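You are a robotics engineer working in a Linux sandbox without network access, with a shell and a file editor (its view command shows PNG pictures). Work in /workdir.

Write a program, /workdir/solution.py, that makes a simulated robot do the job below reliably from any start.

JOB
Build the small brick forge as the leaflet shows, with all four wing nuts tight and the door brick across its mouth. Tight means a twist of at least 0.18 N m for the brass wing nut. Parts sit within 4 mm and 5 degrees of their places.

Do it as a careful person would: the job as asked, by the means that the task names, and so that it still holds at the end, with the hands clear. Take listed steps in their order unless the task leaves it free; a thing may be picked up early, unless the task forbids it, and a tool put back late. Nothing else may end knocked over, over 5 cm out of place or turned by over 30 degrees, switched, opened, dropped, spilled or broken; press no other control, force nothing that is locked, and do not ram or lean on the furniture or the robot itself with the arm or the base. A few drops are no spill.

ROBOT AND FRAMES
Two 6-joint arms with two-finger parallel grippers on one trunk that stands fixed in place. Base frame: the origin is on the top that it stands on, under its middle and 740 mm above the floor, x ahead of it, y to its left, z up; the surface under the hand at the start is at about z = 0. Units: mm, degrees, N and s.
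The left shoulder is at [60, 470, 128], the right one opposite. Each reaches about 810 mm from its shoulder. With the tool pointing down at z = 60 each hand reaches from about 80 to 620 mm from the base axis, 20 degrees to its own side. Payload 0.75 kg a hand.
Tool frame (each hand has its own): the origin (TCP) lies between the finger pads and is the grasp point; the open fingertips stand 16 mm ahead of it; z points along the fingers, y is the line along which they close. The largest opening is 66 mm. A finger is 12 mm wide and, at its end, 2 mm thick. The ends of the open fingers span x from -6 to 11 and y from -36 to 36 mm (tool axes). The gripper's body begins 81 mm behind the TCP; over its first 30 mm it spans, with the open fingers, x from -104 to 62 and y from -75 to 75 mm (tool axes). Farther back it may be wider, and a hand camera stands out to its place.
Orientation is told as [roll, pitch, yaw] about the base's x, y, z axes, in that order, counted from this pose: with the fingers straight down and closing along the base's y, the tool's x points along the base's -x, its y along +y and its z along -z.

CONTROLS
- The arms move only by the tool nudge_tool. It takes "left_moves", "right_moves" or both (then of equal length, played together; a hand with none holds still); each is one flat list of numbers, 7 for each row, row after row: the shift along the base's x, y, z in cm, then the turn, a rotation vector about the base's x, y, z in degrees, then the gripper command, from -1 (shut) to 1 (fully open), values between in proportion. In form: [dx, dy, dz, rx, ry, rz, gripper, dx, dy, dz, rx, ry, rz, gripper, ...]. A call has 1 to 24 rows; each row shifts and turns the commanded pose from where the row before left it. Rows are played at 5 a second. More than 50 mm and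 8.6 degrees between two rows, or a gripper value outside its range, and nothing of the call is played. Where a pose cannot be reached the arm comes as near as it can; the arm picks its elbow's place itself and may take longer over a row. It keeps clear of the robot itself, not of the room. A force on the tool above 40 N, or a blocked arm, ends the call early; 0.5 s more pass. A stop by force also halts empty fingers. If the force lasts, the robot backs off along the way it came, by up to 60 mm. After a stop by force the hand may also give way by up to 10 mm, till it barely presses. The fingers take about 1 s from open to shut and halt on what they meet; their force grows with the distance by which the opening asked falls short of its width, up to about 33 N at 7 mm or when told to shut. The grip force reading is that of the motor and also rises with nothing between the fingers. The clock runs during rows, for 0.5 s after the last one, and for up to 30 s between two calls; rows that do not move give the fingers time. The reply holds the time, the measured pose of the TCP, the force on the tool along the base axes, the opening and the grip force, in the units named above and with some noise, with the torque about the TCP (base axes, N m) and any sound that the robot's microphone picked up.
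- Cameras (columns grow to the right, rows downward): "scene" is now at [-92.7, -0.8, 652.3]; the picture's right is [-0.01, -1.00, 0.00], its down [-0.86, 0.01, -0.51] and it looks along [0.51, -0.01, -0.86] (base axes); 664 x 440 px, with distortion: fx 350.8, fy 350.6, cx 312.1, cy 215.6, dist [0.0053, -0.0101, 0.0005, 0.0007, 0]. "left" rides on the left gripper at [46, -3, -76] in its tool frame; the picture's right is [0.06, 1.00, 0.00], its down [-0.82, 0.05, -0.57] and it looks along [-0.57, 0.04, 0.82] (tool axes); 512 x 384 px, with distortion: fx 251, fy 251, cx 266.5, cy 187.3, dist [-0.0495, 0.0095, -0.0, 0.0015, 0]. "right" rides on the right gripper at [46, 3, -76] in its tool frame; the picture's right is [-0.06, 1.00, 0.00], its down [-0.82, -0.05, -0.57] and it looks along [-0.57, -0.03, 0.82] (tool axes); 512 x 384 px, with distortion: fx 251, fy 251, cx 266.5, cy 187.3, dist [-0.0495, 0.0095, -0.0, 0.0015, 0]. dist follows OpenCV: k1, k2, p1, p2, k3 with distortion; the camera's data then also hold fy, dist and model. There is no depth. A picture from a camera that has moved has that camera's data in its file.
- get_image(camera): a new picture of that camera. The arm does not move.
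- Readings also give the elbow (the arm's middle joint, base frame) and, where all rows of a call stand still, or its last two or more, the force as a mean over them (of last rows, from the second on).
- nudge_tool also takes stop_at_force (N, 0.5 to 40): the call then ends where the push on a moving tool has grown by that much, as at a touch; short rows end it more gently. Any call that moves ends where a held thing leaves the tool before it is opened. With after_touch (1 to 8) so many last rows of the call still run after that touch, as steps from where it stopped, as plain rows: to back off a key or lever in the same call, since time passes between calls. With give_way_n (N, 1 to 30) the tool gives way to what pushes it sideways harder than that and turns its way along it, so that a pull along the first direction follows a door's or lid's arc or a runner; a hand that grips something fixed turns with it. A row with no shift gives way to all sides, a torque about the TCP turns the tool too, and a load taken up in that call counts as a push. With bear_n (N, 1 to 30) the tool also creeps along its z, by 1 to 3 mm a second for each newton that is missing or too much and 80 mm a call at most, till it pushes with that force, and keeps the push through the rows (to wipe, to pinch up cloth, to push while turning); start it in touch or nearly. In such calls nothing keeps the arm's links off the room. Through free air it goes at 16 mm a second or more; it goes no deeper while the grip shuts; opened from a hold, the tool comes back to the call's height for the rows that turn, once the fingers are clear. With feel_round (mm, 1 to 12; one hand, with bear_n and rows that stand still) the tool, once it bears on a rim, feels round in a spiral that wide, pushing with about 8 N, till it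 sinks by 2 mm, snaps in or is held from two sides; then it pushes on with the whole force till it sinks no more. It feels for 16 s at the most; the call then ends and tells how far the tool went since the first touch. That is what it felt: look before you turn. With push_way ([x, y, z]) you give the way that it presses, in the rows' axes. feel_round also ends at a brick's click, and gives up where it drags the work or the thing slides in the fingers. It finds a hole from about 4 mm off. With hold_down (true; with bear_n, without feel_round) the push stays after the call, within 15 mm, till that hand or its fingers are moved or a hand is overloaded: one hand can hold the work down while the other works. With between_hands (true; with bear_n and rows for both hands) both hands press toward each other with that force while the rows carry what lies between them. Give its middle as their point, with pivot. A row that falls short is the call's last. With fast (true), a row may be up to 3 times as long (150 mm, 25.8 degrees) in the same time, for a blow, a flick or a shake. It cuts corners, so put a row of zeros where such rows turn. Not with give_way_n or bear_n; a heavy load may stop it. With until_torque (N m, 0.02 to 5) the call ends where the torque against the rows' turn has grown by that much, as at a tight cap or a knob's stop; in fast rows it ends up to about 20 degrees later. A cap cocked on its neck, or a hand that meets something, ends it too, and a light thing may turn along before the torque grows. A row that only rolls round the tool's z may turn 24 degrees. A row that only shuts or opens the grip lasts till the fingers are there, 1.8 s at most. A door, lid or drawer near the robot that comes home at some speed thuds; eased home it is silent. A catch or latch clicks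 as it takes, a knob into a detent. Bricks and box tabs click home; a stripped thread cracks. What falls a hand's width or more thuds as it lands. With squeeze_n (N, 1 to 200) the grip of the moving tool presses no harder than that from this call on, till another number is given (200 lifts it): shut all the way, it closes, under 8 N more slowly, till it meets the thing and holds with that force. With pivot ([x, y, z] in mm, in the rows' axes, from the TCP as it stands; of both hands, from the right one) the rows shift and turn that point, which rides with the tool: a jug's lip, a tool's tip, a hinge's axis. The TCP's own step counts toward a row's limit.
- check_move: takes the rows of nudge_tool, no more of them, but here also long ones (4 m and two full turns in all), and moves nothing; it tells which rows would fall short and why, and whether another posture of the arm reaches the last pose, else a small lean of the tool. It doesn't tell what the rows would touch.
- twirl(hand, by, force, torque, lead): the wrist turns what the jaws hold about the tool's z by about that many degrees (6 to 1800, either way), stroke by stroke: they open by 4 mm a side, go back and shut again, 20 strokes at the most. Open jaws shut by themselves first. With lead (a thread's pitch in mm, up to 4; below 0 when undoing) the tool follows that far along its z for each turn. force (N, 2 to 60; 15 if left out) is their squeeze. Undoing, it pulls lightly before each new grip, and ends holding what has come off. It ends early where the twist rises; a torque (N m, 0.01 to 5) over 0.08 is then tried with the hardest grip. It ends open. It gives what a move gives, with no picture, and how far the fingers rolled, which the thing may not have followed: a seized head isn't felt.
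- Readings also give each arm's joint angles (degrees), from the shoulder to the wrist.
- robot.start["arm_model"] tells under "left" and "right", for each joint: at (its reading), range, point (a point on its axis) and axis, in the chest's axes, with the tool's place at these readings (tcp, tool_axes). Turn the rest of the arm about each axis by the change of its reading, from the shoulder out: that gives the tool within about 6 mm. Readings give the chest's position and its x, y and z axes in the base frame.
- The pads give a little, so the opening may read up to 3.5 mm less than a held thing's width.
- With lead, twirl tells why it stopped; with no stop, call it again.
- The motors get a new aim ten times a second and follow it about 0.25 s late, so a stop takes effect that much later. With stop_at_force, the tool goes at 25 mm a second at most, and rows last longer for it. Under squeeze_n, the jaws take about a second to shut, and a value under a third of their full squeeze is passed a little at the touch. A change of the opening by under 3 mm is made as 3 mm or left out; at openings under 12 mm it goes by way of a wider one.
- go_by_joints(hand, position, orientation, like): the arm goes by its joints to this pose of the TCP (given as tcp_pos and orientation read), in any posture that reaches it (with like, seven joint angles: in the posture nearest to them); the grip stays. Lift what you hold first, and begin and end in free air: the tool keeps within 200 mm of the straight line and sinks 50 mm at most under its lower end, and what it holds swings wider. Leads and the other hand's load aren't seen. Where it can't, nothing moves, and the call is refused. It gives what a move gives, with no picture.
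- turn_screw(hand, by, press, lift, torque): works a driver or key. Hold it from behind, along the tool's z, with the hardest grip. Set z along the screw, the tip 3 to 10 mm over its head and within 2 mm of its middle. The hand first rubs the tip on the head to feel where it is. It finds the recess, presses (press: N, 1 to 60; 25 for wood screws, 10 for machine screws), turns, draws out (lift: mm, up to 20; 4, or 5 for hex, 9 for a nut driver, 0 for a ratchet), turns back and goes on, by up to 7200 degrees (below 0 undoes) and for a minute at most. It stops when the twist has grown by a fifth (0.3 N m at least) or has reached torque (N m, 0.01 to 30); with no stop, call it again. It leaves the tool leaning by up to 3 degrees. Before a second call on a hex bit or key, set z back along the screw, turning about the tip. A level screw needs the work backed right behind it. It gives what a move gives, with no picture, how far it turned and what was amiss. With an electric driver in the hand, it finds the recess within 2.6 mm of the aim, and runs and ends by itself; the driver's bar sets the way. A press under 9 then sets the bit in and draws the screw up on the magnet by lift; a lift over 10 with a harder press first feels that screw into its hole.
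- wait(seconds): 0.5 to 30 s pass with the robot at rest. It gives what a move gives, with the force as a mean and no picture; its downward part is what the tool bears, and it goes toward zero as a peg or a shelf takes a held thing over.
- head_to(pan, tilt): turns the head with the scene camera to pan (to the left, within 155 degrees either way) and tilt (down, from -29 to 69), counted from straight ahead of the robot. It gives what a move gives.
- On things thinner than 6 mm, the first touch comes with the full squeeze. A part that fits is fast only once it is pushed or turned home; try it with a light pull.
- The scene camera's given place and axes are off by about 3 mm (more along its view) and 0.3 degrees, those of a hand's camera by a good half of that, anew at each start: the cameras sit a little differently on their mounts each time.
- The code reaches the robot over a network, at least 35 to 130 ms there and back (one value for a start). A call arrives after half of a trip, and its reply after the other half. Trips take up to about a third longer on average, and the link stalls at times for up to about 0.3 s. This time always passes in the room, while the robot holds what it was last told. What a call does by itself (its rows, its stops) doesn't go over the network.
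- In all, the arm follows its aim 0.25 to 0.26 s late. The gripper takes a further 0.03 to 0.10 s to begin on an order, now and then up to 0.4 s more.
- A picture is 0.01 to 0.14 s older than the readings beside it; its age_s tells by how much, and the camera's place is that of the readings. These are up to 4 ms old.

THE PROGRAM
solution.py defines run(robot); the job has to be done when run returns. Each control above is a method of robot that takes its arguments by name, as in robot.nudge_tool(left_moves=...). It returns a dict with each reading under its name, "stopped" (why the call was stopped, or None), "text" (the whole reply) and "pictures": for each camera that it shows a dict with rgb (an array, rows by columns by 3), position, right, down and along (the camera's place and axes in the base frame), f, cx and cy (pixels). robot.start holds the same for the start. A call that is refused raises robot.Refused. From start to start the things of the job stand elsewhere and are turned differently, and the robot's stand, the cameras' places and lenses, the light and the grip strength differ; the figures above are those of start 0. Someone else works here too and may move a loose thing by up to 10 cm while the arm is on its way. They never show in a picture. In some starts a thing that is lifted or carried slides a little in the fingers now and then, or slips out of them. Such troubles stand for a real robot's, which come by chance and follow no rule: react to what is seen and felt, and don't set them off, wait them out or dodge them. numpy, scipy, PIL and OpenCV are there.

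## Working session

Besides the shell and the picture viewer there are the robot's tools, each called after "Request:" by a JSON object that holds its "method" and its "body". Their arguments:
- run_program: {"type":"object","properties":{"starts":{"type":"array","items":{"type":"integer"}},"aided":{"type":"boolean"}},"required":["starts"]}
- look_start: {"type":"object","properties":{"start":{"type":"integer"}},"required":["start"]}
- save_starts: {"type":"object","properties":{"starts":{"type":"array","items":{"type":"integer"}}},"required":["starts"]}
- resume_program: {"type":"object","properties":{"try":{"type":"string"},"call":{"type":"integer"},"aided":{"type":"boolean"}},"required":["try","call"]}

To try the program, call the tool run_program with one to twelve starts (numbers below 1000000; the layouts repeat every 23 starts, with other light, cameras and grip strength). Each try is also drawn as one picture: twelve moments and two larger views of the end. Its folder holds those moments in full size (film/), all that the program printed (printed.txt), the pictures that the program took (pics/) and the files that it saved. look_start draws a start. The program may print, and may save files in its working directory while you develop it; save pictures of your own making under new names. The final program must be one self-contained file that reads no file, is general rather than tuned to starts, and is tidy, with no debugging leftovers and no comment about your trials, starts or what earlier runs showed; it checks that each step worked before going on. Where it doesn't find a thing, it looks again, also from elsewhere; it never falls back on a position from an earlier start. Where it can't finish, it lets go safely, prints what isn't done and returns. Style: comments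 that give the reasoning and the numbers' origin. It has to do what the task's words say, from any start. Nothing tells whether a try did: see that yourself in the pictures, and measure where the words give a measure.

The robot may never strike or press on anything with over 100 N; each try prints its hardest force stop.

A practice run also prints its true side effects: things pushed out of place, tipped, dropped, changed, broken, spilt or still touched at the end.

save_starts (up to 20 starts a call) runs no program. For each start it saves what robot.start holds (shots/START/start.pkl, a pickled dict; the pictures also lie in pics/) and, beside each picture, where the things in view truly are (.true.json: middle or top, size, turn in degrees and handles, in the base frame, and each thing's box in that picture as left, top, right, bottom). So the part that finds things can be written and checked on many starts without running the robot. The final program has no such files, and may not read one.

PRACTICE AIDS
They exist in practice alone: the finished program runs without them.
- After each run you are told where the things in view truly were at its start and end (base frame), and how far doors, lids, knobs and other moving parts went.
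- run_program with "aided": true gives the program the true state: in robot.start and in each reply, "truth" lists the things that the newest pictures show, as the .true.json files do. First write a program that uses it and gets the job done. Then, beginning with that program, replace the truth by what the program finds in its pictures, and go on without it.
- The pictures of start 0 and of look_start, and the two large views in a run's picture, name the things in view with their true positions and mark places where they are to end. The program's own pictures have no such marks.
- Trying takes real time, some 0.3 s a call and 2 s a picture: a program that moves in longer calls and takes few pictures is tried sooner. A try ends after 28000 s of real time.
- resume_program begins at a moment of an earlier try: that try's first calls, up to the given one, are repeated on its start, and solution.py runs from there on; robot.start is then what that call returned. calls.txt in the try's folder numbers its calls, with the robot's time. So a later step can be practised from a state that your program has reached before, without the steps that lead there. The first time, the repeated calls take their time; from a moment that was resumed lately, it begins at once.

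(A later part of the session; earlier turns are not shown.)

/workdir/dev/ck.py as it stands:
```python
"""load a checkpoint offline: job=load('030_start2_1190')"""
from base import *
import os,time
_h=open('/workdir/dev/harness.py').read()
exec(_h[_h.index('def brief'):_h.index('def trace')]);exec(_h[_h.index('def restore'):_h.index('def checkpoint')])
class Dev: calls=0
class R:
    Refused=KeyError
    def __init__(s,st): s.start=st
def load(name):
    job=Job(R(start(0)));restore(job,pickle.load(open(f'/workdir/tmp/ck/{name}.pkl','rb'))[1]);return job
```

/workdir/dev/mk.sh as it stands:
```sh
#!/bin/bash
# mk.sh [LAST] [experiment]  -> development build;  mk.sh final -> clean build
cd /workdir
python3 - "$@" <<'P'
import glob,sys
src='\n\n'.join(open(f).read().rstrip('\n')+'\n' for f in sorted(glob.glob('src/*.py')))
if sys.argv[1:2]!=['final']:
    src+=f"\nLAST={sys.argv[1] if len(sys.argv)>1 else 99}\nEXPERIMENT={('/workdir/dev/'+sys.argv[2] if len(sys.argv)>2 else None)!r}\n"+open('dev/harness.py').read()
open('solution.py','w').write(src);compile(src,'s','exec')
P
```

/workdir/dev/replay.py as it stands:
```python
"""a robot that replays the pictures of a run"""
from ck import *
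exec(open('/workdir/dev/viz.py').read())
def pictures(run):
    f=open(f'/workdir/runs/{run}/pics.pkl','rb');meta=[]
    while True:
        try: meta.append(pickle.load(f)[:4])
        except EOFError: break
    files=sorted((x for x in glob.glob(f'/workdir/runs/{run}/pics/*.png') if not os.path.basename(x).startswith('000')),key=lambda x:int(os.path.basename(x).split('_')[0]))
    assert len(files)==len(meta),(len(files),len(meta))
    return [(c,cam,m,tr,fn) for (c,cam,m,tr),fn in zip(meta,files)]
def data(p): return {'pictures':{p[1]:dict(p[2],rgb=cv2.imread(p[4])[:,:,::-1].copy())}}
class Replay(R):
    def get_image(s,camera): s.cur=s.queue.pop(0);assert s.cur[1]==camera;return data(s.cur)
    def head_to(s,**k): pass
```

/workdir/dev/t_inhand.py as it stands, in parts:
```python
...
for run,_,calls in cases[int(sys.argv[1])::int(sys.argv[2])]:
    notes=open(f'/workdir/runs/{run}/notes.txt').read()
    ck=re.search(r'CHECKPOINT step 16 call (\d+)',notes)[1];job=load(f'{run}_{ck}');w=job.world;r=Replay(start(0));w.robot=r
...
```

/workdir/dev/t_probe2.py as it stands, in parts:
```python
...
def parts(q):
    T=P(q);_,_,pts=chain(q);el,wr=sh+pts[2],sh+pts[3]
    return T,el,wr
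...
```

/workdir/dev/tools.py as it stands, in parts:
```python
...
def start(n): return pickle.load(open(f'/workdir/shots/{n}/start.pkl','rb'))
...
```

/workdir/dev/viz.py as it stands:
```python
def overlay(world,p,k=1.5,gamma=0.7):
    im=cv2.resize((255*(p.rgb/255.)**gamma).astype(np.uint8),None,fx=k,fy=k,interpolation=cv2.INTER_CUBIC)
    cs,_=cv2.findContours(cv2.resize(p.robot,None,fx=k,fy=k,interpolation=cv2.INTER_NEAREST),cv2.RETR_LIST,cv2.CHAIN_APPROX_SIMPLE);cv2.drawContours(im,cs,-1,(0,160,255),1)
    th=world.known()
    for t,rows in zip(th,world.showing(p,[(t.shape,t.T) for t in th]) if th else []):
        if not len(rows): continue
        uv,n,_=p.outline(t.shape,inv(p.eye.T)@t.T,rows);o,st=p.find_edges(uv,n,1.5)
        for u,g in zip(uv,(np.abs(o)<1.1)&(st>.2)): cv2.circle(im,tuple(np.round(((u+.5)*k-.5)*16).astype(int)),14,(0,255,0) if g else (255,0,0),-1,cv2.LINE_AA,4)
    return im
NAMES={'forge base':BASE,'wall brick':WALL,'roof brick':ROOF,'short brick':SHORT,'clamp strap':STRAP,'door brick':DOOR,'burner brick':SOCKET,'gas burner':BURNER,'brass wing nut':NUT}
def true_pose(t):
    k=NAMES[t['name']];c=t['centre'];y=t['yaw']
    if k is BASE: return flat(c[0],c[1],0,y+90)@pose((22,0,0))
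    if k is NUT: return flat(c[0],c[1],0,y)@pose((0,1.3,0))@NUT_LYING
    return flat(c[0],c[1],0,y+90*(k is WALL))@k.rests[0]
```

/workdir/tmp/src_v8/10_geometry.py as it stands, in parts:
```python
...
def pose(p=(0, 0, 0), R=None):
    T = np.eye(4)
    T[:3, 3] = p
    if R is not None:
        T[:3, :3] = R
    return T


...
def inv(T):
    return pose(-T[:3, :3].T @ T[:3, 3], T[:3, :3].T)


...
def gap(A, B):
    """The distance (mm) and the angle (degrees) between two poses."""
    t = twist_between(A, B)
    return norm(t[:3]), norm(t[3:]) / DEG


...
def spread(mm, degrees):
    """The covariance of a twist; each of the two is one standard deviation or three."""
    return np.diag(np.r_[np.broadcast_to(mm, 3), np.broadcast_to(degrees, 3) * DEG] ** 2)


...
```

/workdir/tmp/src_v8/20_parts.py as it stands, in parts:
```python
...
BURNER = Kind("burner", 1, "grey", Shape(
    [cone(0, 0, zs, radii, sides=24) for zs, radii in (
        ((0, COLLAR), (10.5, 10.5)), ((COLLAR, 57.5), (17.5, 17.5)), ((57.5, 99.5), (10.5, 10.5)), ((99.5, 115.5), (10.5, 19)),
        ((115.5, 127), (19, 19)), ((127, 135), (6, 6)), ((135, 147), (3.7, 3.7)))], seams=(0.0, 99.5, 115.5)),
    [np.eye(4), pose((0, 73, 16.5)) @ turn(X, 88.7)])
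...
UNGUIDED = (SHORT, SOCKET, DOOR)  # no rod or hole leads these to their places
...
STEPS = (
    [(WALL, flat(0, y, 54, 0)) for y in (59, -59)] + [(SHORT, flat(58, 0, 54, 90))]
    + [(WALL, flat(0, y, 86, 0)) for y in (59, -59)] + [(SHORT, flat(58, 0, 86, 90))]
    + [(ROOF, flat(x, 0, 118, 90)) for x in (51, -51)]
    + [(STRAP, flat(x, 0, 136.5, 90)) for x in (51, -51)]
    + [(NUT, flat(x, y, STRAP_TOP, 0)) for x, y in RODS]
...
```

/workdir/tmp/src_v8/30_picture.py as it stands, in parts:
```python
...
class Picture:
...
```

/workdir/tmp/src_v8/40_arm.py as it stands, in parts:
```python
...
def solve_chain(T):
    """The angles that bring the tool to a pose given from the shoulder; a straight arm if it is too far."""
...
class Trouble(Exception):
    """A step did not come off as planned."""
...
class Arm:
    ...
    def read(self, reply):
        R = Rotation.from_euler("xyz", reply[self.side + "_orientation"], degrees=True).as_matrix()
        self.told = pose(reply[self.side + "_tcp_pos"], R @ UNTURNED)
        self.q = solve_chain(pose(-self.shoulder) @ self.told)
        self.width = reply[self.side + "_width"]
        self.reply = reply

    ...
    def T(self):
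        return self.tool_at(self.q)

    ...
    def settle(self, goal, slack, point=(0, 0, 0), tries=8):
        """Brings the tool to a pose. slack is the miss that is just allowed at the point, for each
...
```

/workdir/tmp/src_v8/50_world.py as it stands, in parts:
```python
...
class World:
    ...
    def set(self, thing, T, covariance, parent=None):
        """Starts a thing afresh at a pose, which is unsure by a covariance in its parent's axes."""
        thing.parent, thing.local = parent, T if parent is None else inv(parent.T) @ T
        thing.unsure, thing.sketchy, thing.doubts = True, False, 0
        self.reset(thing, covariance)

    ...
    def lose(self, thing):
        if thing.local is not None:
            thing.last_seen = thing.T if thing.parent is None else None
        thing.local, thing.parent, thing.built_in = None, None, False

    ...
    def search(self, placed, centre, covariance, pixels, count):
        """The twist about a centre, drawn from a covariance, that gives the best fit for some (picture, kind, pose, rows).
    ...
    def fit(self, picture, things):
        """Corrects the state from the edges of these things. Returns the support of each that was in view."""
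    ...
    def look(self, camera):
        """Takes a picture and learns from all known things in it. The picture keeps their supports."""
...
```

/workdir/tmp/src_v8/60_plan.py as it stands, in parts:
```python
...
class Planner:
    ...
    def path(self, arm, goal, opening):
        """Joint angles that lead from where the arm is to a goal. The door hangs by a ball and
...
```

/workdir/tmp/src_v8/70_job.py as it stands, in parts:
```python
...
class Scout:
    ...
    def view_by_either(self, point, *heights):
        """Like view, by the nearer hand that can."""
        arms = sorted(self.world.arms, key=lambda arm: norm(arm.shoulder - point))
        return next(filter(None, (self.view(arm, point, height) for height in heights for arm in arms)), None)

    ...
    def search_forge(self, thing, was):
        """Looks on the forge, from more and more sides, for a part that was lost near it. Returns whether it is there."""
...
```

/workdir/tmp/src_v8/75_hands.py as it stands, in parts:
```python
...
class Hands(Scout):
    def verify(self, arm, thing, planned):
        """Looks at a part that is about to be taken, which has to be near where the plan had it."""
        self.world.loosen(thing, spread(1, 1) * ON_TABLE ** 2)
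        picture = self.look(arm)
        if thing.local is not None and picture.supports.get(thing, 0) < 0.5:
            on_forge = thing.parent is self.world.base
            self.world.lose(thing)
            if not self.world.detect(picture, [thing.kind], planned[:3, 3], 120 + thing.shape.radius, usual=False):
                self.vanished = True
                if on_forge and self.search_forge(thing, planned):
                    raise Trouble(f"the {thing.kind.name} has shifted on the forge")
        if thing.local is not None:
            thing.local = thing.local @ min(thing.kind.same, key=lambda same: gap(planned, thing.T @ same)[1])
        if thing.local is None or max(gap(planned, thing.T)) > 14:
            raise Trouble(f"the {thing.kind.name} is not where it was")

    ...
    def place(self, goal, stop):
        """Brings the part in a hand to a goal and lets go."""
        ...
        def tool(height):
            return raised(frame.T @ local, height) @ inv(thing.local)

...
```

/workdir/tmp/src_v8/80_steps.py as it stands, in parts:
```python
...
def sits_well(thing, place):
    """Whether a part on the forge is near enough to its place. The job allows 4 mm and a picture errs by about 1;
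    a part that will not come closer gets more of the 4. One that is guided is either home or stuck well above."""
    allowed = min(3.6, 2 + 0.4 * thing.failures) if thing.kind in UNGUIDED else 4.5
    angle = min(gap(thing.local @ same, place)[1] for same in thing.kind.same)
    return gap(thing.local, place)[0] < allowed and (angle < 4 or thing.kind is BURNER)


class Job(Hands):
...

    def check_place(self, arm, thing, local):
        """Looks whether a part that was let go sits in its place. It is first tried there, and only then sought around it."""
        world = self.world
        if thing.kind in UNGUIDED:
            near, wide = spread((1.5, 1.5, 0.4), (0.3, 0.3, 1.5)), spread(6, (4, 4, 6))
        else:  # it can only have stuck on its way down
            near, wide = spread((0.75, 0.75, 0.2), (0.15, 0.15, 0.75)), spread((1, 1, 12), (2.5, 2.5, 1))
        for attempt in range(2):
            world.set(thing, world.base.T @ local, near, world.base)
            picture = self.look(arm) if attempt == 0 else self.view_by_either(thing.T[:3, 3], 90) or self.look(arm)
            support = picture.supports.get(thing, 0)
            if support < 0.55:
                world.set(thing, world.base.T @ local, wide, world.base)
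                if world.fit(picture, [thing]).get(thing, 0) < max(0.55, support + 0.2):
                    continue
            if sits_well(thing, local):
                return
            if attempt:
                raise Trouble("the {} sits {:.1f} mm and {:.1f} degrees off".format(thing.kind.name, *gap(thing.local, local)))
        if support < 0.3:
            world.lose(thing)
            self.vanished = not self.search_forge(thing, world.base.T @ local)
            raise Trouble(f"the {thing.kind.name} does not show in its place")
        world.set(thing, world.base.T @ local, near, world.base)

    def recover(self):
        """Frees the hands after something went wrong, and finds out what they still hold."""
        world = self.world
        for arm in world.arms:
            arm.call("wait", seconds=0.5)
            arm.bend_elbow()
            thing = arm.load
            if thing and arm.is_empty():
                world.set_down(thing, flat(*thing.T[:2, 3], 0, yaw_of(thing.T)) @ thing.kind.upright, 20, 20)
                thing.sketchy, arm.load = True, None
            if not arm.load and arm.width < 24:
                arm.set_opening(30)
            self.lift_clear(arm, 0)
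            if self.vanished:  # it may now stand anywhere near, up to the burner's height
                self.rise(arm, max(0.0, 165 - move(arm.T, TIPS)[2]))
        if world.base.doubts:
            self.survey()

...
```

```bash
cd /workdir; for r in runs/037_start*; do echo $r; grep -A4 -E "check_place (left|right) (short|burner|door)" $r/notes.txt | grep -E "look (left|right)" | sed -E 's/corr \[[^]]*\] [0-9.]+//; s/cpu.*//' | grep -oE "^\[[0-9]+|(short |burner|door b):[0-9.]+(\([^)]*\))?" | tr '\n' ' ' | cut -c1-400; echo; done
```

```text
runs/037_start184
[117 door b:0.77 burner:0.95 short :0.74(1.6,0.2) [223 door b:0.69 burner:1.00 short :0.96(1.0,0.2) [930 burner:0.86 door b:0.93 burner:1.00(1.2,0.3) [958 burner:0.97 door b:0.88 burner:0.50(1.0,0.2) [996 burner:0.80 burner:1.00 door b:0.94(2.1,0.3) 

runs/037_start185
[163 burner:0.84 door b:0.76 short :1.00(1.1,0.3) [276 burner:0.84 door b:1.00 short :0.52(7.1,0.2) [278 burner:0.84 door b:0.82 short :0.58(2.4,0.1) [1005 door b:0.75 burner:1.00(0.9,0.1) [1057 burner:0.94 burner:0.58(0.5,0.1) [1105 door b:0.89 

runs/037_start186
[140 burner:1.00 short :0.92(1.2,0.1) [246 burner:0.96 short :0.98(1.1,0.3) [1139 door b:0.74 burner:0.99(1.6,0.2) [1193 burner:0.88 burner:0.58(0.9,0.2) [1238 burner:0.62 burner:0.91 door b:0.77(1.3,0.3) 

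runs/037_start187
[173 door b:0.77 short :0.86 short :1.00(1.2,0.1) [282 door b:0.81 burner:0.93 short :1.00 [1059 door b:0.91 burner:1.00(1.5,0.4) [1087 door b:0.81 burner:1.00 burner:0.56(1.1,0.2) [1135 door b:0.83(0.5,1.0) 

runs/037_start188
[114 burner:1.00 short :0.95 [293 burner:1.00 short :0.79 [1030 burner:1.00(0.5,0.1) [1058 burner:0.98 burner:0.60 [1086 burner:1.00 door b:0.90(0.7,0.1) 

runs/037_start189
[121 burner:0.88 door b:0.68 short :0.92(0.5,0.3) [200 burner:0.85 door b:0.82 short :0.92(0.7,0.2) [1018 door b:0.84 burner:0.88(0.6,0.1) [1049 door b:0.82 burner:1.00 burner:0.60(1.0,0.2) [1078 burner:0.67 burner:1.00 door b:0.90(1.3,0.7) 

runs/037_start190
[153 door b:0.97 burner:0.97 burner:0.58 short :1.00 [261 burner:1.00 door b:0.95 short :1.00 [1013 burner:0.93(0.8,0.4) [1040 burner:0.72 burner:0.54(1.5,0.3) [1072 door b:0.98 

runs/037_start191
[130 door b:1.00 short :0.89 [209 door b:1.00 short :1.00(0.8,0.1) [956 burner:1.00(0.8,0.6) [985 door b:0.91 burner:1.00 burner:0.61 [1012 door b:0.96(0.8,0.6) 

runs/037_start192
[94 burner:0.99 short :0.88(1.7,0.4) [184 door b:0.94 short :1.00 [1022 door b:0.96 burner:1.00(1.0,0.2) [1047 burner:0.94 burner:0.53(0.6,0.2) [1049 burner:0.95 burner:0.55(0.9,0.0) [1078 door b:0.83(0.9,0.5) 

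runs/037_start193
[159 door b:0.93 short :1.00 short :0.92 [270 burner:1.00 short :1.00(0.6,0.4) [979 burner:0.97 [1030 burner:0.98 burner:0.67(0.7,0.1) [1059 burner:0.42 burner:1.00 door b:0.94(0.7,0.7) 

runs/037_start194
[136 burner:1.00 short :1.00(1.3,0.1) [219 door b:0.73 short :1.00(1.6,0.2) [1015 burner:1.00(0.9,0.1) [1048 burner:0.85 burner:0.64(0.9,0.1) [1077 door b:0.95(0.5,0.9) 

runs/037_start195
[146 burner:0.85 short :1.00(0.9,0.2) [230 burner:0.74 short :1.00(1.0,0.1) [944 door b:0.96 burner:0.98(0.9,0.4) [971 burner:0.71 burner:0.66 [998 door b:0.96(1.2,1.3) 
```

```bash
cd /workdir; cat src/40_arm.py; python3 dev/n.py 037_start185 244 256 2 170 | cut -c1-190
```

```text
# ---------------------------------------------------------------------------
# An arm: its chain, its errors, its bulk, and moving it in spite of the joints' friction.
# Joint angles are in degrees and turn the same way for both arms.
# ---------------------------------------------------------------------------

# Link sizes as arm_model gives them.
UPPER_ARM, FOREARM, HAND = np.array([59.55, 0, 300.0]), 300.0, 199.7
# The joints' ranges less some room for corrections. The elbow and the wrist stay bent, and
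# one way only, so that each pose has one posture and no path meets a singularity.
STRAIGHT = 11.2  # the elbow's angle when the arm is stretched
LOW = np.array([-150, -95, 27, -165, 18, -168.0])
HIGH = np.array([150, 67, 168, 165, 122, 168.0])
# On the way the elbow stays bent by this much: the rows' errors of a few mm must not stretch the arm.
BENT = 38.0
# A joint stops within about this of where its friction should stop it.
SCATTER = np.array([0.06, 0.18, 0.12, 0.06, 0.07, 0.07])
OPEN = 66.0
TIPS = 16 * Z  # the point between the fingertips, in the tool's frame
UNTURNED = np.diag([-1.0, 1, -1])  # the tool's axes at orientation [0, 0, 0]
# The two edges of a finger that outline it for the hand's camera, from its pad, in the tool's axes.
FINGER_EDGES = (((-0.06, -0.75, 16.27), (-28.12, 6.71, -65.53)), ((7.1, 2.65, 20.24), (17.44, 24.49, -31.09)))


def chain(q):
    """The tool's pose from the shoulder, and each joint's axis and a point on it."""
    a = np.asarray(q) * DEG
    turret = rot(Z * a[0])
    elbow = turret @ rot(Y * a[1]) @ UPPER_ARM
    forearm = turret @ rot(Y * (a[1] + a[2] - math.pi / 2))
    wrist = elbow + FOREARM * forearm[:, 0]
    fork = forearm @ rot(X * a[3]) @ rot(Y * a[4])
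    tool = pose(wrist + HAND * fork[:, 0], fork @ rot(X * a[5]) @ rot(Y * math.pi / 2))
    axes = np.array([Z, turret[:, 1], turret[:, 1], forearm[:, 0], fork[:, 1], fork[:, 0]])
    return tool, axes, np.array([0 * Z, 0 * Z, elbow, wrist, wrist, wrist])


def aim_for(q, ways=0):
    """The aims that just move the joints on from q in these ways (1, -1, or 0 to rest). Weight pulls
    a joint off its aim, and friction holds it within a band; at the shoulder both grow with the reach."""
    out = norm(chain(q)[2][3, :2]) / 500
    return q + [0, -1.1 * out, -0.45, 0, 0, 0] + ways * np.array([0.17, 0.35 + 0.45 * out, 0.42, 0.15, 0.24, 0.2])


def solve_chain(T):
    """The angles that bring the tool to a pose given from the shoulder; a straight arm if it is too far."""
    wrist = T[:3, 3] - HAND * T[:3, 2]
    upper, crook = norm(UPPER_ARM), math.atan2(UPPER_ARM[0], UPPER_ARM[2])
    bend = math.acos(min(1, max(-1, (wrist @ wrist - upper ** 2 - FOREARM ** 2) / (2 * upper * FOREARM))))
    swing = math.atan2(wrist[1], wrist[0])
    lean = (math.atan2(math.hypot(wrist[0], wrist[1]), wrist[2]) - crook
            - math.atan2(FOREARM * math.sin(bend), upper + FOREARM * math.cos(bend)))
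    M = (rot(Z * swing) @ rot(Y * (lean + bend + crook - math.pi / 2))).T @ T[:3, :3] @ rot(-Y * math.pi / 2)
    return np.array([swing, lean, bend + crook, math.atan2(M[1, 0], -M[2, 0]),
                     math.acos(min(1, max(-1, M[0, 0]))), math.atan2(M[0, 1], M[0, 2])]) / DEG


@functools.lru_cache(None)
def gripper(width):
    """The rail, racks, camera, bracket, motor and fingers in the tool's frame, measured on pictures of a hand."""
    bracket = [[(x, -y, front), (x, y, front), (x, y, back), (x, -y, back)]
               for x, y, front, back in ((-32, 76, -81, -112), (-110, 29, -100, -150))]
    solids = [box((-32, 32), (-76, 76), (-112, -81), 9), box((-18, 18), (-32, 32), (-81, -72), 9),
              box((32, 63), (-20, 20), (-110, -76), 9), Solid(*bracket, 10), box((-36, 36), (-46, 46), (-190, -112), 15)]
    for s in (1, -1):
        def ring(x, y, z):
            return [(a * x, s * (width / 2 + b), z) for a, b in ((-1, y[0]), (1, y[0]), (1, y[1]), (-1, y[1]))]
        solids += [Solid(ring(6, (0, 2.5), 16), ring(30, (3, 26), -52)), Solid(ring(30, (3, 26), -52), ring(30, (3, 36), -81), 9)]
    return Shape(solids)


def finger_outlines(width):
    """Convex clouds, in the tool's frame, that cover what the hand's camera sees of the fingers."""
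    blade = [(6.7, -0.7, 16.8), (-4.5, -0.7, 16), (6.7, 2.5, 16.8), (12.5, 4, -31), (13.5, 27, -33), (-30, 5, -54), (-30, 40, -60)]
    knuckle = [(x, y, z) for x, z in ((17, -40), (28, -48), (28, -60), (18, -62)) for y in (4, 19)]
    root = [(x, y, z) for x, z in ((19, -58), (-30, -54), (-30, -72), (19, -70)) for y in (4.5, 28)]
    return [(np.array(cloud) + Y * width / 2) * [1, s, 1] for cloud in (blade, knuckle, root) for s in (1, -1)]


def find_mount(picture, mount, width, random):
    """Where a hand's camera truly sits, from the outline of its own fingers, and how much of that outline fits."""
    sides = [(np.array(edge) + Y * width / 2) * [1, s, 1] for edge in FINGER_EDGES for s in (1, -1)]
    edges = types.SimpleNamespace(points=np.vstack([a + np.linspace(0.05, 0.85, 20)[:, None] * (b - a) for a, b in sides]),
                                  tangents=np.repeat([unit(b - a) for a, b in sides], 20, axis=0))
    for mm, blur in ((2.2, 6), (0.8, 3), (0.4, 1.5)):
        mounts = twisted_many(mount, random.normal(size=(2000, 6)) * [mm, mm, mm, 0, 0, 0])
        pixels, normals, _ = picture.outline(edges, np.linalg.inv(mounts), slice(None))
        mount = mounts[picture.edge_support(pixels, normals, blur).mean(1).argmax()]
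    for reach in (3, 2, 1.5):
        pixels, normals, Q = picture.outline(edges, inv(mount), slice(None))
        offsets, strengths = picture.find_edges(pixels, normals, reach)
        weights = np.clip((strengths - 0.15) / 0.4, 0, 1) / (1 + (offsets / (0.25 * reach)) ** 2) ** 2
        A = -np.einsum("ni,nij->nj", normals, picture.slopes(Q)) @ mount[:3, :3].T
        mount = pose(np.linalg.solve(A.T @ (A * weights[:, None]) + np.eye(3), A.T @ (weights * offsets))) @ mount
    return mount, np.sort((weights > 0.2).reshape(4, -1).mean(1))[1]


class Trouble(Exception):
    """A step did not come off as planned."""


class Missing(Trouble):
    """A part is nowhere to be seen."""


class Arm:
    ERRORS = 18  # joint offsets, the shoulder's twist, and a twist of the tool that fades as the arm moves on

    def __init__(self, robot, side):
        self.robot, self.side = robot, side
        self.shoulder = np.array([60.0, 470.0 if side == "left" else -470.0, 128.0])
        self.offsets, self.mounting, self.drift = np.zeros(6), np.zeros(6), np.zeros(6)
        self.at = None  # where these errors lie in the world's state
        self.read(robot.start)
        self.forget_aim()
        self.opening = OPEN
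        self.load, self.grip = None, None

    def forget_aim(self):
        """Rows only shift the robot's commanded pose, which is never told. It is guessed, as joint angles."""
        self.aim, self.aim_spread = aim_for(self.q), np.diag((4 * SCATTER) ** 2)

    def read(self, reply):
        R = Rotation.from_euler("xyz", reply[self.side + "_orientation"], degrees=True).as_matrix()
        self.told = pose(reply[self.side + "_tcp_pos"], R @ UNTURNED)
        self.q = solve_chain(pose(-self.shoulder) @ self.told)
        self.width = reply[self.side + "_width"]
        self.reply = reply

    def root(self):
        return twisted(pose(self.shoulder), self.mounting)

    def tool_at(self, q):
        """Where the tool truly is when the joints read q."""
        return twisted(self.root() @ chain(q + self.offsets)[0], self.drift)

    @property
    def T(self):
        return self.tool_at(self.q)

    def angles_for(self, T):
        return solve_chain(inv(self.root()) @ twisted(T, -self.drift)) - self.offsets

    def reach(self, T):
        """The readings at which the tool is truly at T, or None where it cannot get there."""
        q = self.angles_for(T)
        return q if (q > LOW).all() and (q < HIGH).all() else None

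    def joint_twists(self, q):
        """The tool's twist about the origin for one degree of each joint."""
        _, axes, points = chain(q + self.offsets)
        root = self.root()
        axes = axes @ root[:3, :3].T
        return np.vstack([np.cross(move(root, points), axes).T, axes.T]) * DEG

    def slopes(self, size):
        J = np.zeros((6, size))
        J[:, self.at] = np.hstack([self.joint_twists(self.q), lever(self.shoulder), lever(self.T[:3, 3])])
        return J

    def correct(self, step):
        self.offsets, self.mounting, self.drift = np.split(np.r_[self.offsets, self.mounting, self.drift] + step, 3)

    def balls(self, q):
        """The middles of balls of 45 mm radius that cover the upper arm, forearm and wrist."""
        tool, _, points = chain(q)
        elbow, wrist = points[2], points[3]
        return self.shoulder + np.vstack([np.linspace(0.4 * elbow, elbow, 4), np.linspace(elbow, wrist, 8)[1:],
                                          wrist + 45 * tool[:3, 2]])

    def call(self, name, **arguments):
        reply = getattr(self.robot, name)(**arguments)
        self.read(reply)
        return reply

    def play(self, aims, pace=40.0, rests=1, **options):
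        """Takes the joints' aim through a list of angles, at most pace mm a row. Returns why it stopped early."""
        rows, here = [], self.aim
        for aim in aims:
            far, angle = np.max([gap(chain(here + (aim - here) * s)[0], chain(here + (aim - here) * (s + 0.1))[0])
                                 for s in (0, 0.45, 0.9)], 0) * 10
            rolling = np.abs(aim - here)[:5].max() < 1e-6
            # The straighter the elbow, the larger the force that its friction at speed is taken for.
            elbow_pace = 11 * math.sin(np.clip(min(here[2], aim[2]) - STRAIGHT, 12, 90) * DEG)
            count = math.ceil(max(1, far / pace, angle / (min(20, pace / 2) if rolling else min(7.8, pace / 3)),
                                  abs(aim[2] - here[2]) / elbow_pace))
            poses = [chain(q)[0] for q in np.linspace(here, aim, count + 1)]
            rows += [twist_between(a, b) / [10, 10, 10, DEG, DEG, DEG] for a, b in zip(poses, poses[1:])]
            here = aim
        # Each row is carried out with an error of about 0.5 mm, which stays in the commanded pose.
        wander = np.linalg.inv(lever(-self.tool_at(here)[:3, 3]) @ self.joint_twists(np.maximum(here, LOW - 10)))
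        self.aim, self.aim_spread = here, self.aim_spread + len(rows) * wander @ spread(0.5, 0.06) @ wander.T
        rows += [np.zeros(6)] * rests
        for first in range(0, len(rows), 24):
            moves = [float(v) for row in rows[first:first + 24] for v in (*row, 2 * self.opening / OPEN - 1)]
            reply = self.call("nudge_tool", **{self.side + "_moves": moves}, **options)
            if reply["stopped"] or "out of reach" in reply["text"]:
                self.forget_aim()  # the robot goes on from about where the arm is
                return reply["stopped"] or "out of reach"
        return None

    def follow(self, path, pace=40.0, free=True):
        """Leads the joints along a list of angles, each with its aim ahead by its friction."""
        aims, ways = [], np.zeros(6)
        for last, q in zip([self.q, *path], path):
            before, ways = ways, np.clip((q - last) / 0.04, -1, 1)
            if pace < 20 and np.abs(aim_for(q, ways) - aim_for(q, before)).max() > 0.2:
                aims.append(aim_for(last, ways))
            aims.append(aim_for(q, ways))
        stopped = self.play(aims, pace)
        if stopped:
            raise Trouble(f"the {self.side} arm was stopped: {stopped}")
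        if free:
            self.learn_aim(self.q - last, ways, len(path) == 1)

    def learn_aim(self, step, ways, single):
        """A joint that has moved has its aim at the edge of its band; one that stuck has it inside."""
        moved = (np.abs(step) > 0.12) & (single | (step * ways > 0))
        inside = np.clip(self.aim, aim_for(self.q, -0.7), aim_for(self.q, 0.7))
        stuck = ~moved & (np.abs(ways) == 1) & single
        off = np.where(moved, aim_for(self.q, np.sign(step)), inside) - self.aim
        H, S = np.eye(6)[moved | stuck], self.aim_spread
        gain = S @ H.T @ np.linalg.inv(H @ (S + np.diag(0.5 * SCATTER ** 2)) @ H.T)
        self.aim, self.aim_spread = self.aim + gain @ H @ off, S - gain @ H @ S + np.diag(0.3 * SCATTER ** 2)

    def miss(self, goal, point=(0, 0, 0)):
        """The twist from the tool to a goal, told at a point of the tool's frame."""
        return twist_between(self.T @ pose(point), goal @ pose(point))

    def settle(self, goal, slack, point=(0, 0, 0), tries=8):
        """Brings the tool to a pose. slack is the miss that is just allowed at the point, for each
        part of a twist (mm, degrees). Returns the miss as a multiple of the slack."""
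        weights = 1 / (np.asarray(slack, float) * [1, 1, 1, DEG, DEG, DEG])
        for attempt in range(tries + 1):
            miss = weights * self.miss(goal, point)
            if np.abs(miss).max() < 1 or attempt == tries or self.bears_down():
                return np.abs(miss).max()
            J = weights[:, None] * lever(-move(self.T, point)) @ self.joint_twists(self.q)
            # Each joint that is moved adds its own scatter, so only those are moved that earn it.
            best, step = np.inf, None
            for chosen in itertools.islice(itertools.product((False, True), repeat=6), 1, None):
                chosen = np.array(chosen)
                part = np.linalg.lstsq(J[:, chosen], miss, rcond=None)[0]
                cost = ((miss - J[:, chosen] @ part) ** 2).sum() + ((J * SCATTER)[:, chosen] ** 2).sum() + (part ** 2).sum() / 50
                if cost < best:
                    best, step = cost, np.zeros(6)
                    step[chosen] = part
            self.follow([self.q + step])

    def line(self, goal, step=12.0):
        """The angles along a straight line from the tool to a pose."""
        here = self.T
        twist = twist_between(here, goal)
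        count = max(1, math.ceil(max(norm(twist[:3]), 200 * norm(twist[3:])) / step))
        return [self.angles_for(twisted(here, twist * (i + 1) / count)) for i in range(count)]

    def arc(self, centre, goal):
        """The angles along a way to a pose that swings round the upright line through a centre."""
        angle = twist_between(self.T, goal)[5] / DEG
        rest = twist_between(self.T, about(centre, -angle) @ goal)
        shares = np.linspace(0, 1, 2 + int(abs(angle) / 10))[1:]
        return [self.angles_for(about(centre, angle * s) @ twisted(self.T, rest * s)) for s in shares]

    def levelled(self, q, up):
        """The angles that leave the wrist where q has it and turn a direction of the tool upward, as far as they can."""
        T = chain(q)[0]
        wrist, up = move(T, -HAND * Z), T[:3, :3] @ unit(up)
        T = pose(wrist, rot(unit(np.cross(up, Z)) * math.acos(min(1, up[2])))) @ pose(-wrist) @ T
        return np.r_[q[:3], np.clip(solve_chain(T), LOW, HIGH)[3:]]

    def dipped(self, q, depth):
        """The angles after the tool has sunk by a depth with the shoulder's pitch alone. The other
        joints then stay held by their friction, so this short move adds no sideways scatter."""
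        twist = lever(-self.tool_at(q)[:3, 3]) @ self.joint_twists(q)[:, 1]
        return q - np.eye(6)[1] * depth / twist[2]

    def short_of(self, T, depth):
        """The pose from which a dip by this depth ends at T."""
        return self.tool_at(self.dipped(self.angles_for(T), -depth))

    def dip(self, depth, pace=9.0, free=False):
        self.follow([self.dipped(self.q, depth)], pace, free)

    def ease(self, rests=1):
        """Takes the aim back to where the arm is, so that it no longer presses on anything."""
        self.play([aim_for(self.q)], rests=rests)

    def roll(self, angle, **options):
        """Turns the last joint alone to an angle. Returns why it stopped early."""
        return self.play([np.r_[self.aim[:5], angle]], **options)

    def set_aim(self, aim):
        """Goes to an aim that is told outright, which clears what the rows' errors have added up to."""
        T = pose(self.shoulder) @ chain(aim)[0]
        mirror = [-1, 1, 1, -1, 1, -1] if self.side == "left" else 1
        try:
            stopped = self.call("go_by_joints", hand=self.side, position=T[:3, 3].tolist(), like=np.insert(aim * mirror, 2, 0).tolist(),
                                orientation=Rotation.from_matrix(T[:3, :3] @ UNTURNED).as_euler("xyz", degrees=True).tolist())["stopped"]
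            self.forget_aim()
            self.aim = self.aim if stopped else aim
        except self.robot.Refused:
            stopped = self.play([np.r_[aim[:5], self.aim[5]], aim])
        if stopped:
            raise Trouble(f"the {self.side} arm was stopped: {stopped}")

    def bend_elbow(self):
        """From straight the elbow might bend either way, so the wrist is drawn in with the posture told."""
        if self.reply[self.side + "_joint angles"][3] < STRAIGHT + 9:
            inward = unit(self.shoulder - move(self.told, -HAND * Z))
            self.set_aim(aim_for(solve_chain(pose(10 * inward + 5 * Z - self.shoulder) @ self.told)))

    @property
    def twist(self):
        """The torque (N m) with which the hand turns something clockwise."""
        return -self.told[:3, 2] @ self.reply[self.side + "_wrist_torque"]

    def bears_down(self):
        """Friction alone reads up to 9 N upward; more than 16 means that the hand rests on something."""
        return self.reply[self.side + "_contact_force"][2] > 16

    def is_empty(self):
        return self.width < self.opening + 3

    def set_opening(self, width):
        self.opening = min(OPEN, max(0.0, width))
        self.play([], rests=2)
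244 CHECKPOINT step 5 call 244
244 step 5
245 look scene base:0.99 roof b:1.00 burner:0.97 strap:0.94 strap:1.00 wall b:1.00 wall b:0.68 short :1.00 burner:0.98 wall b:0.86 roof b:0.93 short :1.00 wall b:1.00
245 route [0.9626616541575674,Stop(right <[112.5 109.8 25.8] y-159 t168> o56 d0),Goal(<[394.6 -91.1 86. ] y-90 t0> True),Stop(right <[394.6 -92.8 95.8] y-90 t168> o45 d0)]
245 grasp short@[114. 110.4 16. ]/-159 Stop(right <[112.5 109.8 25.8] y-159 t168> o56 d0)
247 follow 6 42 lag [0.4 0.3 -1.6] at [112.1 109.5 77.4] q3 40 F [-0.7, -15.9, -1.1] w 55.4
248 look right corr [-0.3 -0. 0.3] 0.1 burner:0.97 base:0.59 short :1.00(0.6,0.1)
249 follow 2 14 lag [0.3 -0.3 2.2] at [112.8 110. 53.7] q3 43 F [-0.5, 0.2, 2.7] w 55.4
249 settle [0.3 -0.3 2.2 -0.1 -0. 0.3] -> [0.27 -0.26 2.15 -0.08 -0.03 0.33] 0 calls
250 follow 3 10 contact lag [-0.6 0.8 1. ] at [113.7 109. 26.8] q3 47 F [-0.5, 3.3, 2.6] w 55.4
250 settle [-0.6 0.8 -1. 0.1 0.1 0.1] -> [-0.64 0.81 -0.97 0.06 0.12 0.1 ] 0 calls
251 opening (0,) 35.1 21.9
252 follow 3 14 lag [0.4 1. 1.3] at [113.4 107.4 53. ] q3 45 F [0.0, 4.3, -5.6] w 35.1
253 look right corr [0.1 0.1 0.2] 0.0 burner:0.98 base:0.93 short *:1.00(2.5,0.6)
253 place Goal(<[394.6 -91.1 85.9] y-90 t0> True) Stop(right <[394.6 -92.8 95.8] y-90 t168> o45 d0)
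255 follow 8 30 lag [-1.5 -0.5 0.9] at [396.2 -92.5 137.4] q3 70 F [-0.4, 0.5, 3.5] w 35.1
256 look right corr [0.4 -0.1 -0.3] 0.1 burner:0.82 base:0.85 wall b:0.90 door b:0.87 wall b:0.85 wall b:0.95 short *:1.00
256 thread_in right . 32.0
```

```bash
cd /workdir; python3 - <<'P'
import glob,re
for f in sorted(glob.glob('runs/03[3-7]*/notes.txt')):
    L=open(f).read().split('\n')
    out=[]
    for i,l in enumerate(L):
        m=re.search(r'settle \[([^]]*)\]',l)
        if m and 'look' in L[i-1] and 'contact' in L[i-2] and re.search(r'follow \d+ 9 contact',L[i-2]):
            v=[float(x) for x in m.group(1).split()]
            k=re.search(r'(\w+ ?\w?)\*',L[i-1])
            a=(v[3]**2+v[4]**2+v[5]**2)**.5
            if a>2.5: out.append((l.split()[0],k and k.group(1),round(a,1),v[:3]))
    if out: print(f,out)
P
```

```text
runs/035_start146/notes.txt [('[229', 'short ', 36.1, [27.1, -27.3, -4.5])]
runs/037_start185/notes.txt [('[272', 'short ', 16.0, [-1.2, -3.1, -8.9])]
```

```bash
cd /workdir; python3 - <<'P'
import sys;sys.path.insert(0,'dev');from ed import sub
sub('75_hands.py','''            self.look(arm)
            arm.settle(tool(stop.drop + 2), (0.9''','''            held = thing.local
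            self.look(arm)
            if gap(held, thing.local)[1] > 6:
                raise Trouble(f"the {kind.name} has caught on a neighbour and tipped in the fingers")
            arm.settle(tool(stop.drop + 2), (0.9''')
s=open('src/80_steps.py').read()
a=s.index('    def check_place(');b=s.index('    def recover(')
new='''    def check_place(self, arm, thing, local):
        """Looks whether a part that was let go sits in its place. Its neighbours' edges can pass for half of its
        own, so unless it fits there clearly, it is also sought around the place and from another side."""
        def note(support):  # to be taken for misplaced, it has to fit clearly better
            fits.append((support - 0.2 * (not sits_well(thing, local)), thing.local))
        world, fits = self.world, []
        if thing.kind in UNGUIDED:
            clear, near, wide = 0.72, spread((1.5, 1.5, 0.4), (0.3, 0.3, 1.5)), spread(6, (4, 4, 6))
        else:  # it can only have stuck on its way down
            clear, near, wide = 0.55, spread((0.75, 0.75, 0.2), (0.15, 0.15, 0.75)), spread((1, 1, 12), (2.5, 2.5, 1))
        for again in (False, True):
            world.set(thing, world.base.T @ local, near, world.base)
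            picture = again and self.view_by_either(thing.T[:3, 3], 90) or self.look(arm)
            note(picture.supports.get(thing, 0))
            if fits[-1][0] < clear:
                world.set(thing, world.base.T @ local, wide, world.base)
                support = world.fit(picture, [thing]).get(thing, 0)
                note(support * (support > 0.55))
            best, seen = max(fits, key=lambda fit: fit[0])
            if seen is not thing.local:
                world.set(thing, world.base.T @ seen, near, world.base)
            if best >= clear and sits_well(thing, local):
                return
        if best < 0.3:
            world.lose(thing)
            self.vanished = not self.search_forge(thing, world.base.T @ local)
            raise Trouble(f"the {thing.kind.name} does not show in its place")
        if not sits_well(thing, local):
            raise Trouble("the {} sits {:.1f} mm and {:.1f} degrees off".format(thing.kind.name, *gap(thing.local, local)))

'''
open('src/80_steps.py','w').write(s[:a]+new+s[b:])
P
cat dev/base.py | head -30; cat dev/t_171.py | head -30
```

```text
import glob,sys
for f in sorted(glob.glob('/workdir/src/*.py')):
    exec(compile(open(f).read(),f,'exec'),globals())
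import pickle,json
from tools import montage,start,truth
np.set_printoptions(precision=2,suppress=True,linewidth=170)
from ck import *
job=load('036_start171_224');w=job.world;pl=job.plan
print([(brief(t),t.built_in) for t in w.known()])
r=min(w.known(ROOF),key=lambda t:0 if not t.built_in else 1)
for r in w.known(ROOF): print(brief(r))
r=w.known(ROOF)[0]
w.set(r,flat(539,14,16,-89),spread(2,2))
t0=time.time()
print('effort',pl.effort(ROOF,r.T,pl.obstacles(r)),'awk',pl.is_awkward(r))
print('holds',[(brief(s),round(s.cost,1)) for s in pl.holds(r,pl.obstacles(r),30)][:5])
p=pl.shove(r);print(p and (p.arm.side,brief(p.tool),p.stroke,brief(p.outcome)),time.time()-t0)
if p: print(pl.effort(ROOF,p.outcome,pl.obstacles(r)))
```

```bash
cd /workdir/dev; cat > t_cp.py <<'P'
from replay import *
import re
def test(run,number,shift=None):
    notes=open(f'/workdir/runs/{run}/notes.txt').read()
    call=int(re.search(rf'CHECKPOINT step {number+1} call (\d+)',notes).group(1))
    first=int(re.findall(r'\[(\d+) \d+s\] *check_place',notes[:notes.index(f'CHECKPOINT step {number+1} call')])[-1])
    ps=[p for p in pictures(run) if first<p[0]<call and p[1]!='scene']
    job=load(f'{run}_{call}');w=job.world;r=Replay(start(0));w.robot=r
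    arm=w.eyes[ps[-1][1]].parent
    mount=inv(arm.told)@Picture(data(ps[-1])['pictures'][arm.side]).told
    def go(p):
        arm.told=Picture(data(p)['pictures'][arm.side]).told@inv(mount);arm.q=solve_chain(pose(-arm.shoulder)@arm.told);r.queue=[p]
    thing=job.parts[number];thing.built_in=False;true=thing.local.copy()
    local=min((STEPS[number][1]@s for s in thing.kind.same),key=lambda T:gap(T,true)[1])
    if thing.kind is BURNER: local=true
    if shift is not None: local=pose(shift)@local
    go(ps[0]);views=[1]
    def view(*a): go(ps[-1]);views[0]+=1;return job.look(arm)
    job.view_by_either=view;job.search_forge=lambda *a:False
    try: job.check_place(arm,thing,local);res='ok'
    except Trouble as e: res=str(e)
    print(run,number,shift,views,res,(thing.local[:3,3]-true[:3,3]).round(1) if thing.local is not None else None,flush=True)
test('037_start185',5)
for n in (184,186,188,192):
    for number in (2,5,14,15):
        test(f'037_start{n}',number)
    for number in (2,5,14):
        for s in ((-5,0,0),(7,0,0)) if number!=14 else ((0,5,0),(0,-8,0)): test(f'037_start{n}',number,s)
P
time python3 t_cp.py
```

```text
037_start185 5 None [2] the short brick sits 7.5 mm and 0.7 degrees off [ 6.  -0.1  0.1]
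037_start184 2 None [1] ok [-0.1 -0.9 -0.5]
037_start184 5 None [1] ok [-0. -0.  0.]
037_start184 14 None [1] ok [ 0. -0.  0.]Traceback (most recent call last):
  File "/workdir/dev/t_cp.py", line 26, in <module>
    test(f'037_start{n}',number)
    ~~~~^^^^^^^^^^^^^^^^^^^^^^^^
  File "/workdir/dev/t_cp.py", line 17, in test
    go(ps[0]);views=[1]
    ~~^^^^^^^
  File "/workdir/dev/t_cp.py", line 12, in go
    arm.told=Picture(data(p)['pictures'][arm.side]).told@inv(mount);arm.q=solve_chain(pose(-arm.shoulder)@arm.told);r.queue=[p]
                     ~~~~~~~~~~~~~~~~~~~^^^^^^^^^^
KeyError: 'right'

real	0m4.735s
user	0m5.995s
sys	0m0.204s
```

```bash
cd /workdir/dev; sed -i "s/^    mount=inv(arm.told)/    ps=[p for p in ps if p[1]==arm.side]\n    mount=inv(arm.told)/" t_cp.py; time python3 t_cp.py 2>&1 | cut -c1-150
```

```text
037_start185 5 None [2] the short brick sits 7.5 mm and 0.7 degrees off [ 6.  -0.1  0.1]
037_start184 2 None [1] ok [-0.1 -0.9 -0.5]
037_start184 5 None [1] ok [-0. -0.  0.]
037_start184 14 None [1] ok [ 0. -0.  0.]
037_start184 15 None [1] ok [-0.   0.1 -0. ]
037_start184 2 (-5, 0, 0) [2] the short brick sits 5.1 mm and 1.9 degrees off [-0.1 -0.2  0.2]
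037_start184 2 (7, 0, 0) [2] the short brick sits 7.2 mm and 1.9 degrees off [-0.  -0.2  0.2]
037_start184 5 (-5, 0, 0) [2] the short brick sits 4.7 mm and 0.2 degrees off [-0.1 -0.   0.1]
037_start184 5 (7, 0, 0) [2] the short brick sits 7.4 mm and 0.5 degrees off [-0.  -0.1 -0.2]
037_start184 14 (0, 5, 0) [2] the burner brick sits 3.7 mm and 0.3 degrees off [ 0.   0.2 -0. ]
037_start184 14 (0, -8, 0) [2] the burner brick sits 9.0 mm and 0.5 degrees off [ 0.1 -0.1  0.2]
037_start186 2 None [1] ok [-0.  0.  0.]
037_start186 5 None [1] ok [-0.  0. -0.]
037_start186 14 None [1] ok [ 0.  0. -0.]
037_start186 15 None [1] ok [ 0.1 -0.2  0.1]
037_start186 2 (-5, 0, 0) [2] the short brick sits 4.3 mm and 0.1 degrees off [-0.1  0.   0. ]
037_start186 2 (7, 0, 0) [2] the short brick sits 7.7 mm and 0.3 degrees off [0.1 0.  0. ]
037_start186 5 (-5, 0, 0) [2] the short brick sits 4.6 mm and 0.3 degrees off [-0.1  0.   0. ]
037_start186 5 (7, 0, 0) [2] the short brick sits 7.7 mm and 0.4 degrees off [-0.  -0.9  0.8]
037_start186 14 (0, 5, 0) [2] the burner brick sits 5.7 mm and 0.2 degrees off [ 0.   0.1 -0. ]
037_start186 14 (0, -8, 0) [2] the burner brick sits 7.5 mm and 0.2 degrees off [ 0.  -0.1 -0. ]
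037_start188 2 None [1] ok [ 0. -0.  0.]
037_start188 5 None [1] ok [ 0.  -0.7 -0.1]
037_start188 14 None [1] ok [-0.  0.  0.]
037_start188 15 None [1] ok [-0.   0.2 -0. ]
037_start188 2 (-5, 0, 0) [2] the short brick sits 4.9 mm and 0.1 degrees off [-0.1  0.   0. ]
037_start188 2 (7, 0, 0) [2] the short brick sits 7.1 mm and 0.5 degrees off [-0.   0.1  0.1]
037_start188 5 (-5, 0, 0) [2] the short brick sits 4.9 mm and 0.2 degrees off [-0.1 -0.6 -0.4]
037_start188 5 (7, 0, 0) [2] the short brick sits 7.1 mm and 0.9 degrees off [-0.  -0.4 -0.1]
037_start188 14 (0, 5, 0) [2] the burner brick sits 4.9 mm and 0.2 degrees off [-0.   0.4  0.2]
037_start188 14 (0, -8, 0) [2] the burner brick sits 7.8 mm and 0.2 degrees off [-0.1  0.1  0.3]
037_start192 2 None [1] ok [-0. -0.  0.]
037_start192 5 None [1] ok [-0. -0. -0.]
037_start192 14 None [1] ok [-0.  0. -0.]
037_start192 15 None [1] ok [-0.6  0.8  0.1]
037_start192 2 (-5, 0, 0) [2] the short brick sits 4.4 mm and 4.8 degrees off [ 1.  -0.2  0.6]
037_start192 2 (7, 0, 0) [2] the short brick sits 8.6 mm and 0.4 degrees off [-0.  -0.  -0.2]
037_start192 5 (-5, 0, 0) [2] the short brick sits 4.9 mm and 0.2 degrees off [-0.1  0.  -0. ]
037_start192 5 (7, 0, 0) [2] the short brick sits 7.0 mm and 0.5 degrees off [ 0. -0. -0.]
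037_start192 14 (0, 5, 0) [2] the burner brick sits 4.9 mm and 0.2 degrees off [-0.   0.1 -0. ]
037_start192 14 (0, -8, 0) [2] the burner brick sits 8.2 mm and 0.3 degrees off [-0.  -0.   0.1]
real	0m38.326s
user	0m57.299s
sys	0m0.343s
```

```bash
cd /workdir; cat dev/CAP dev/FAULTS; rm -rf tmp/src_v9; cp -r src tmp/src_v9; dev/mk.sh; df -h /workdir | tail -1; du -sh runs
```

```text
2000
{}
/dev/vda        252G  7.3G   74G   9% /
5.4G	runs
```

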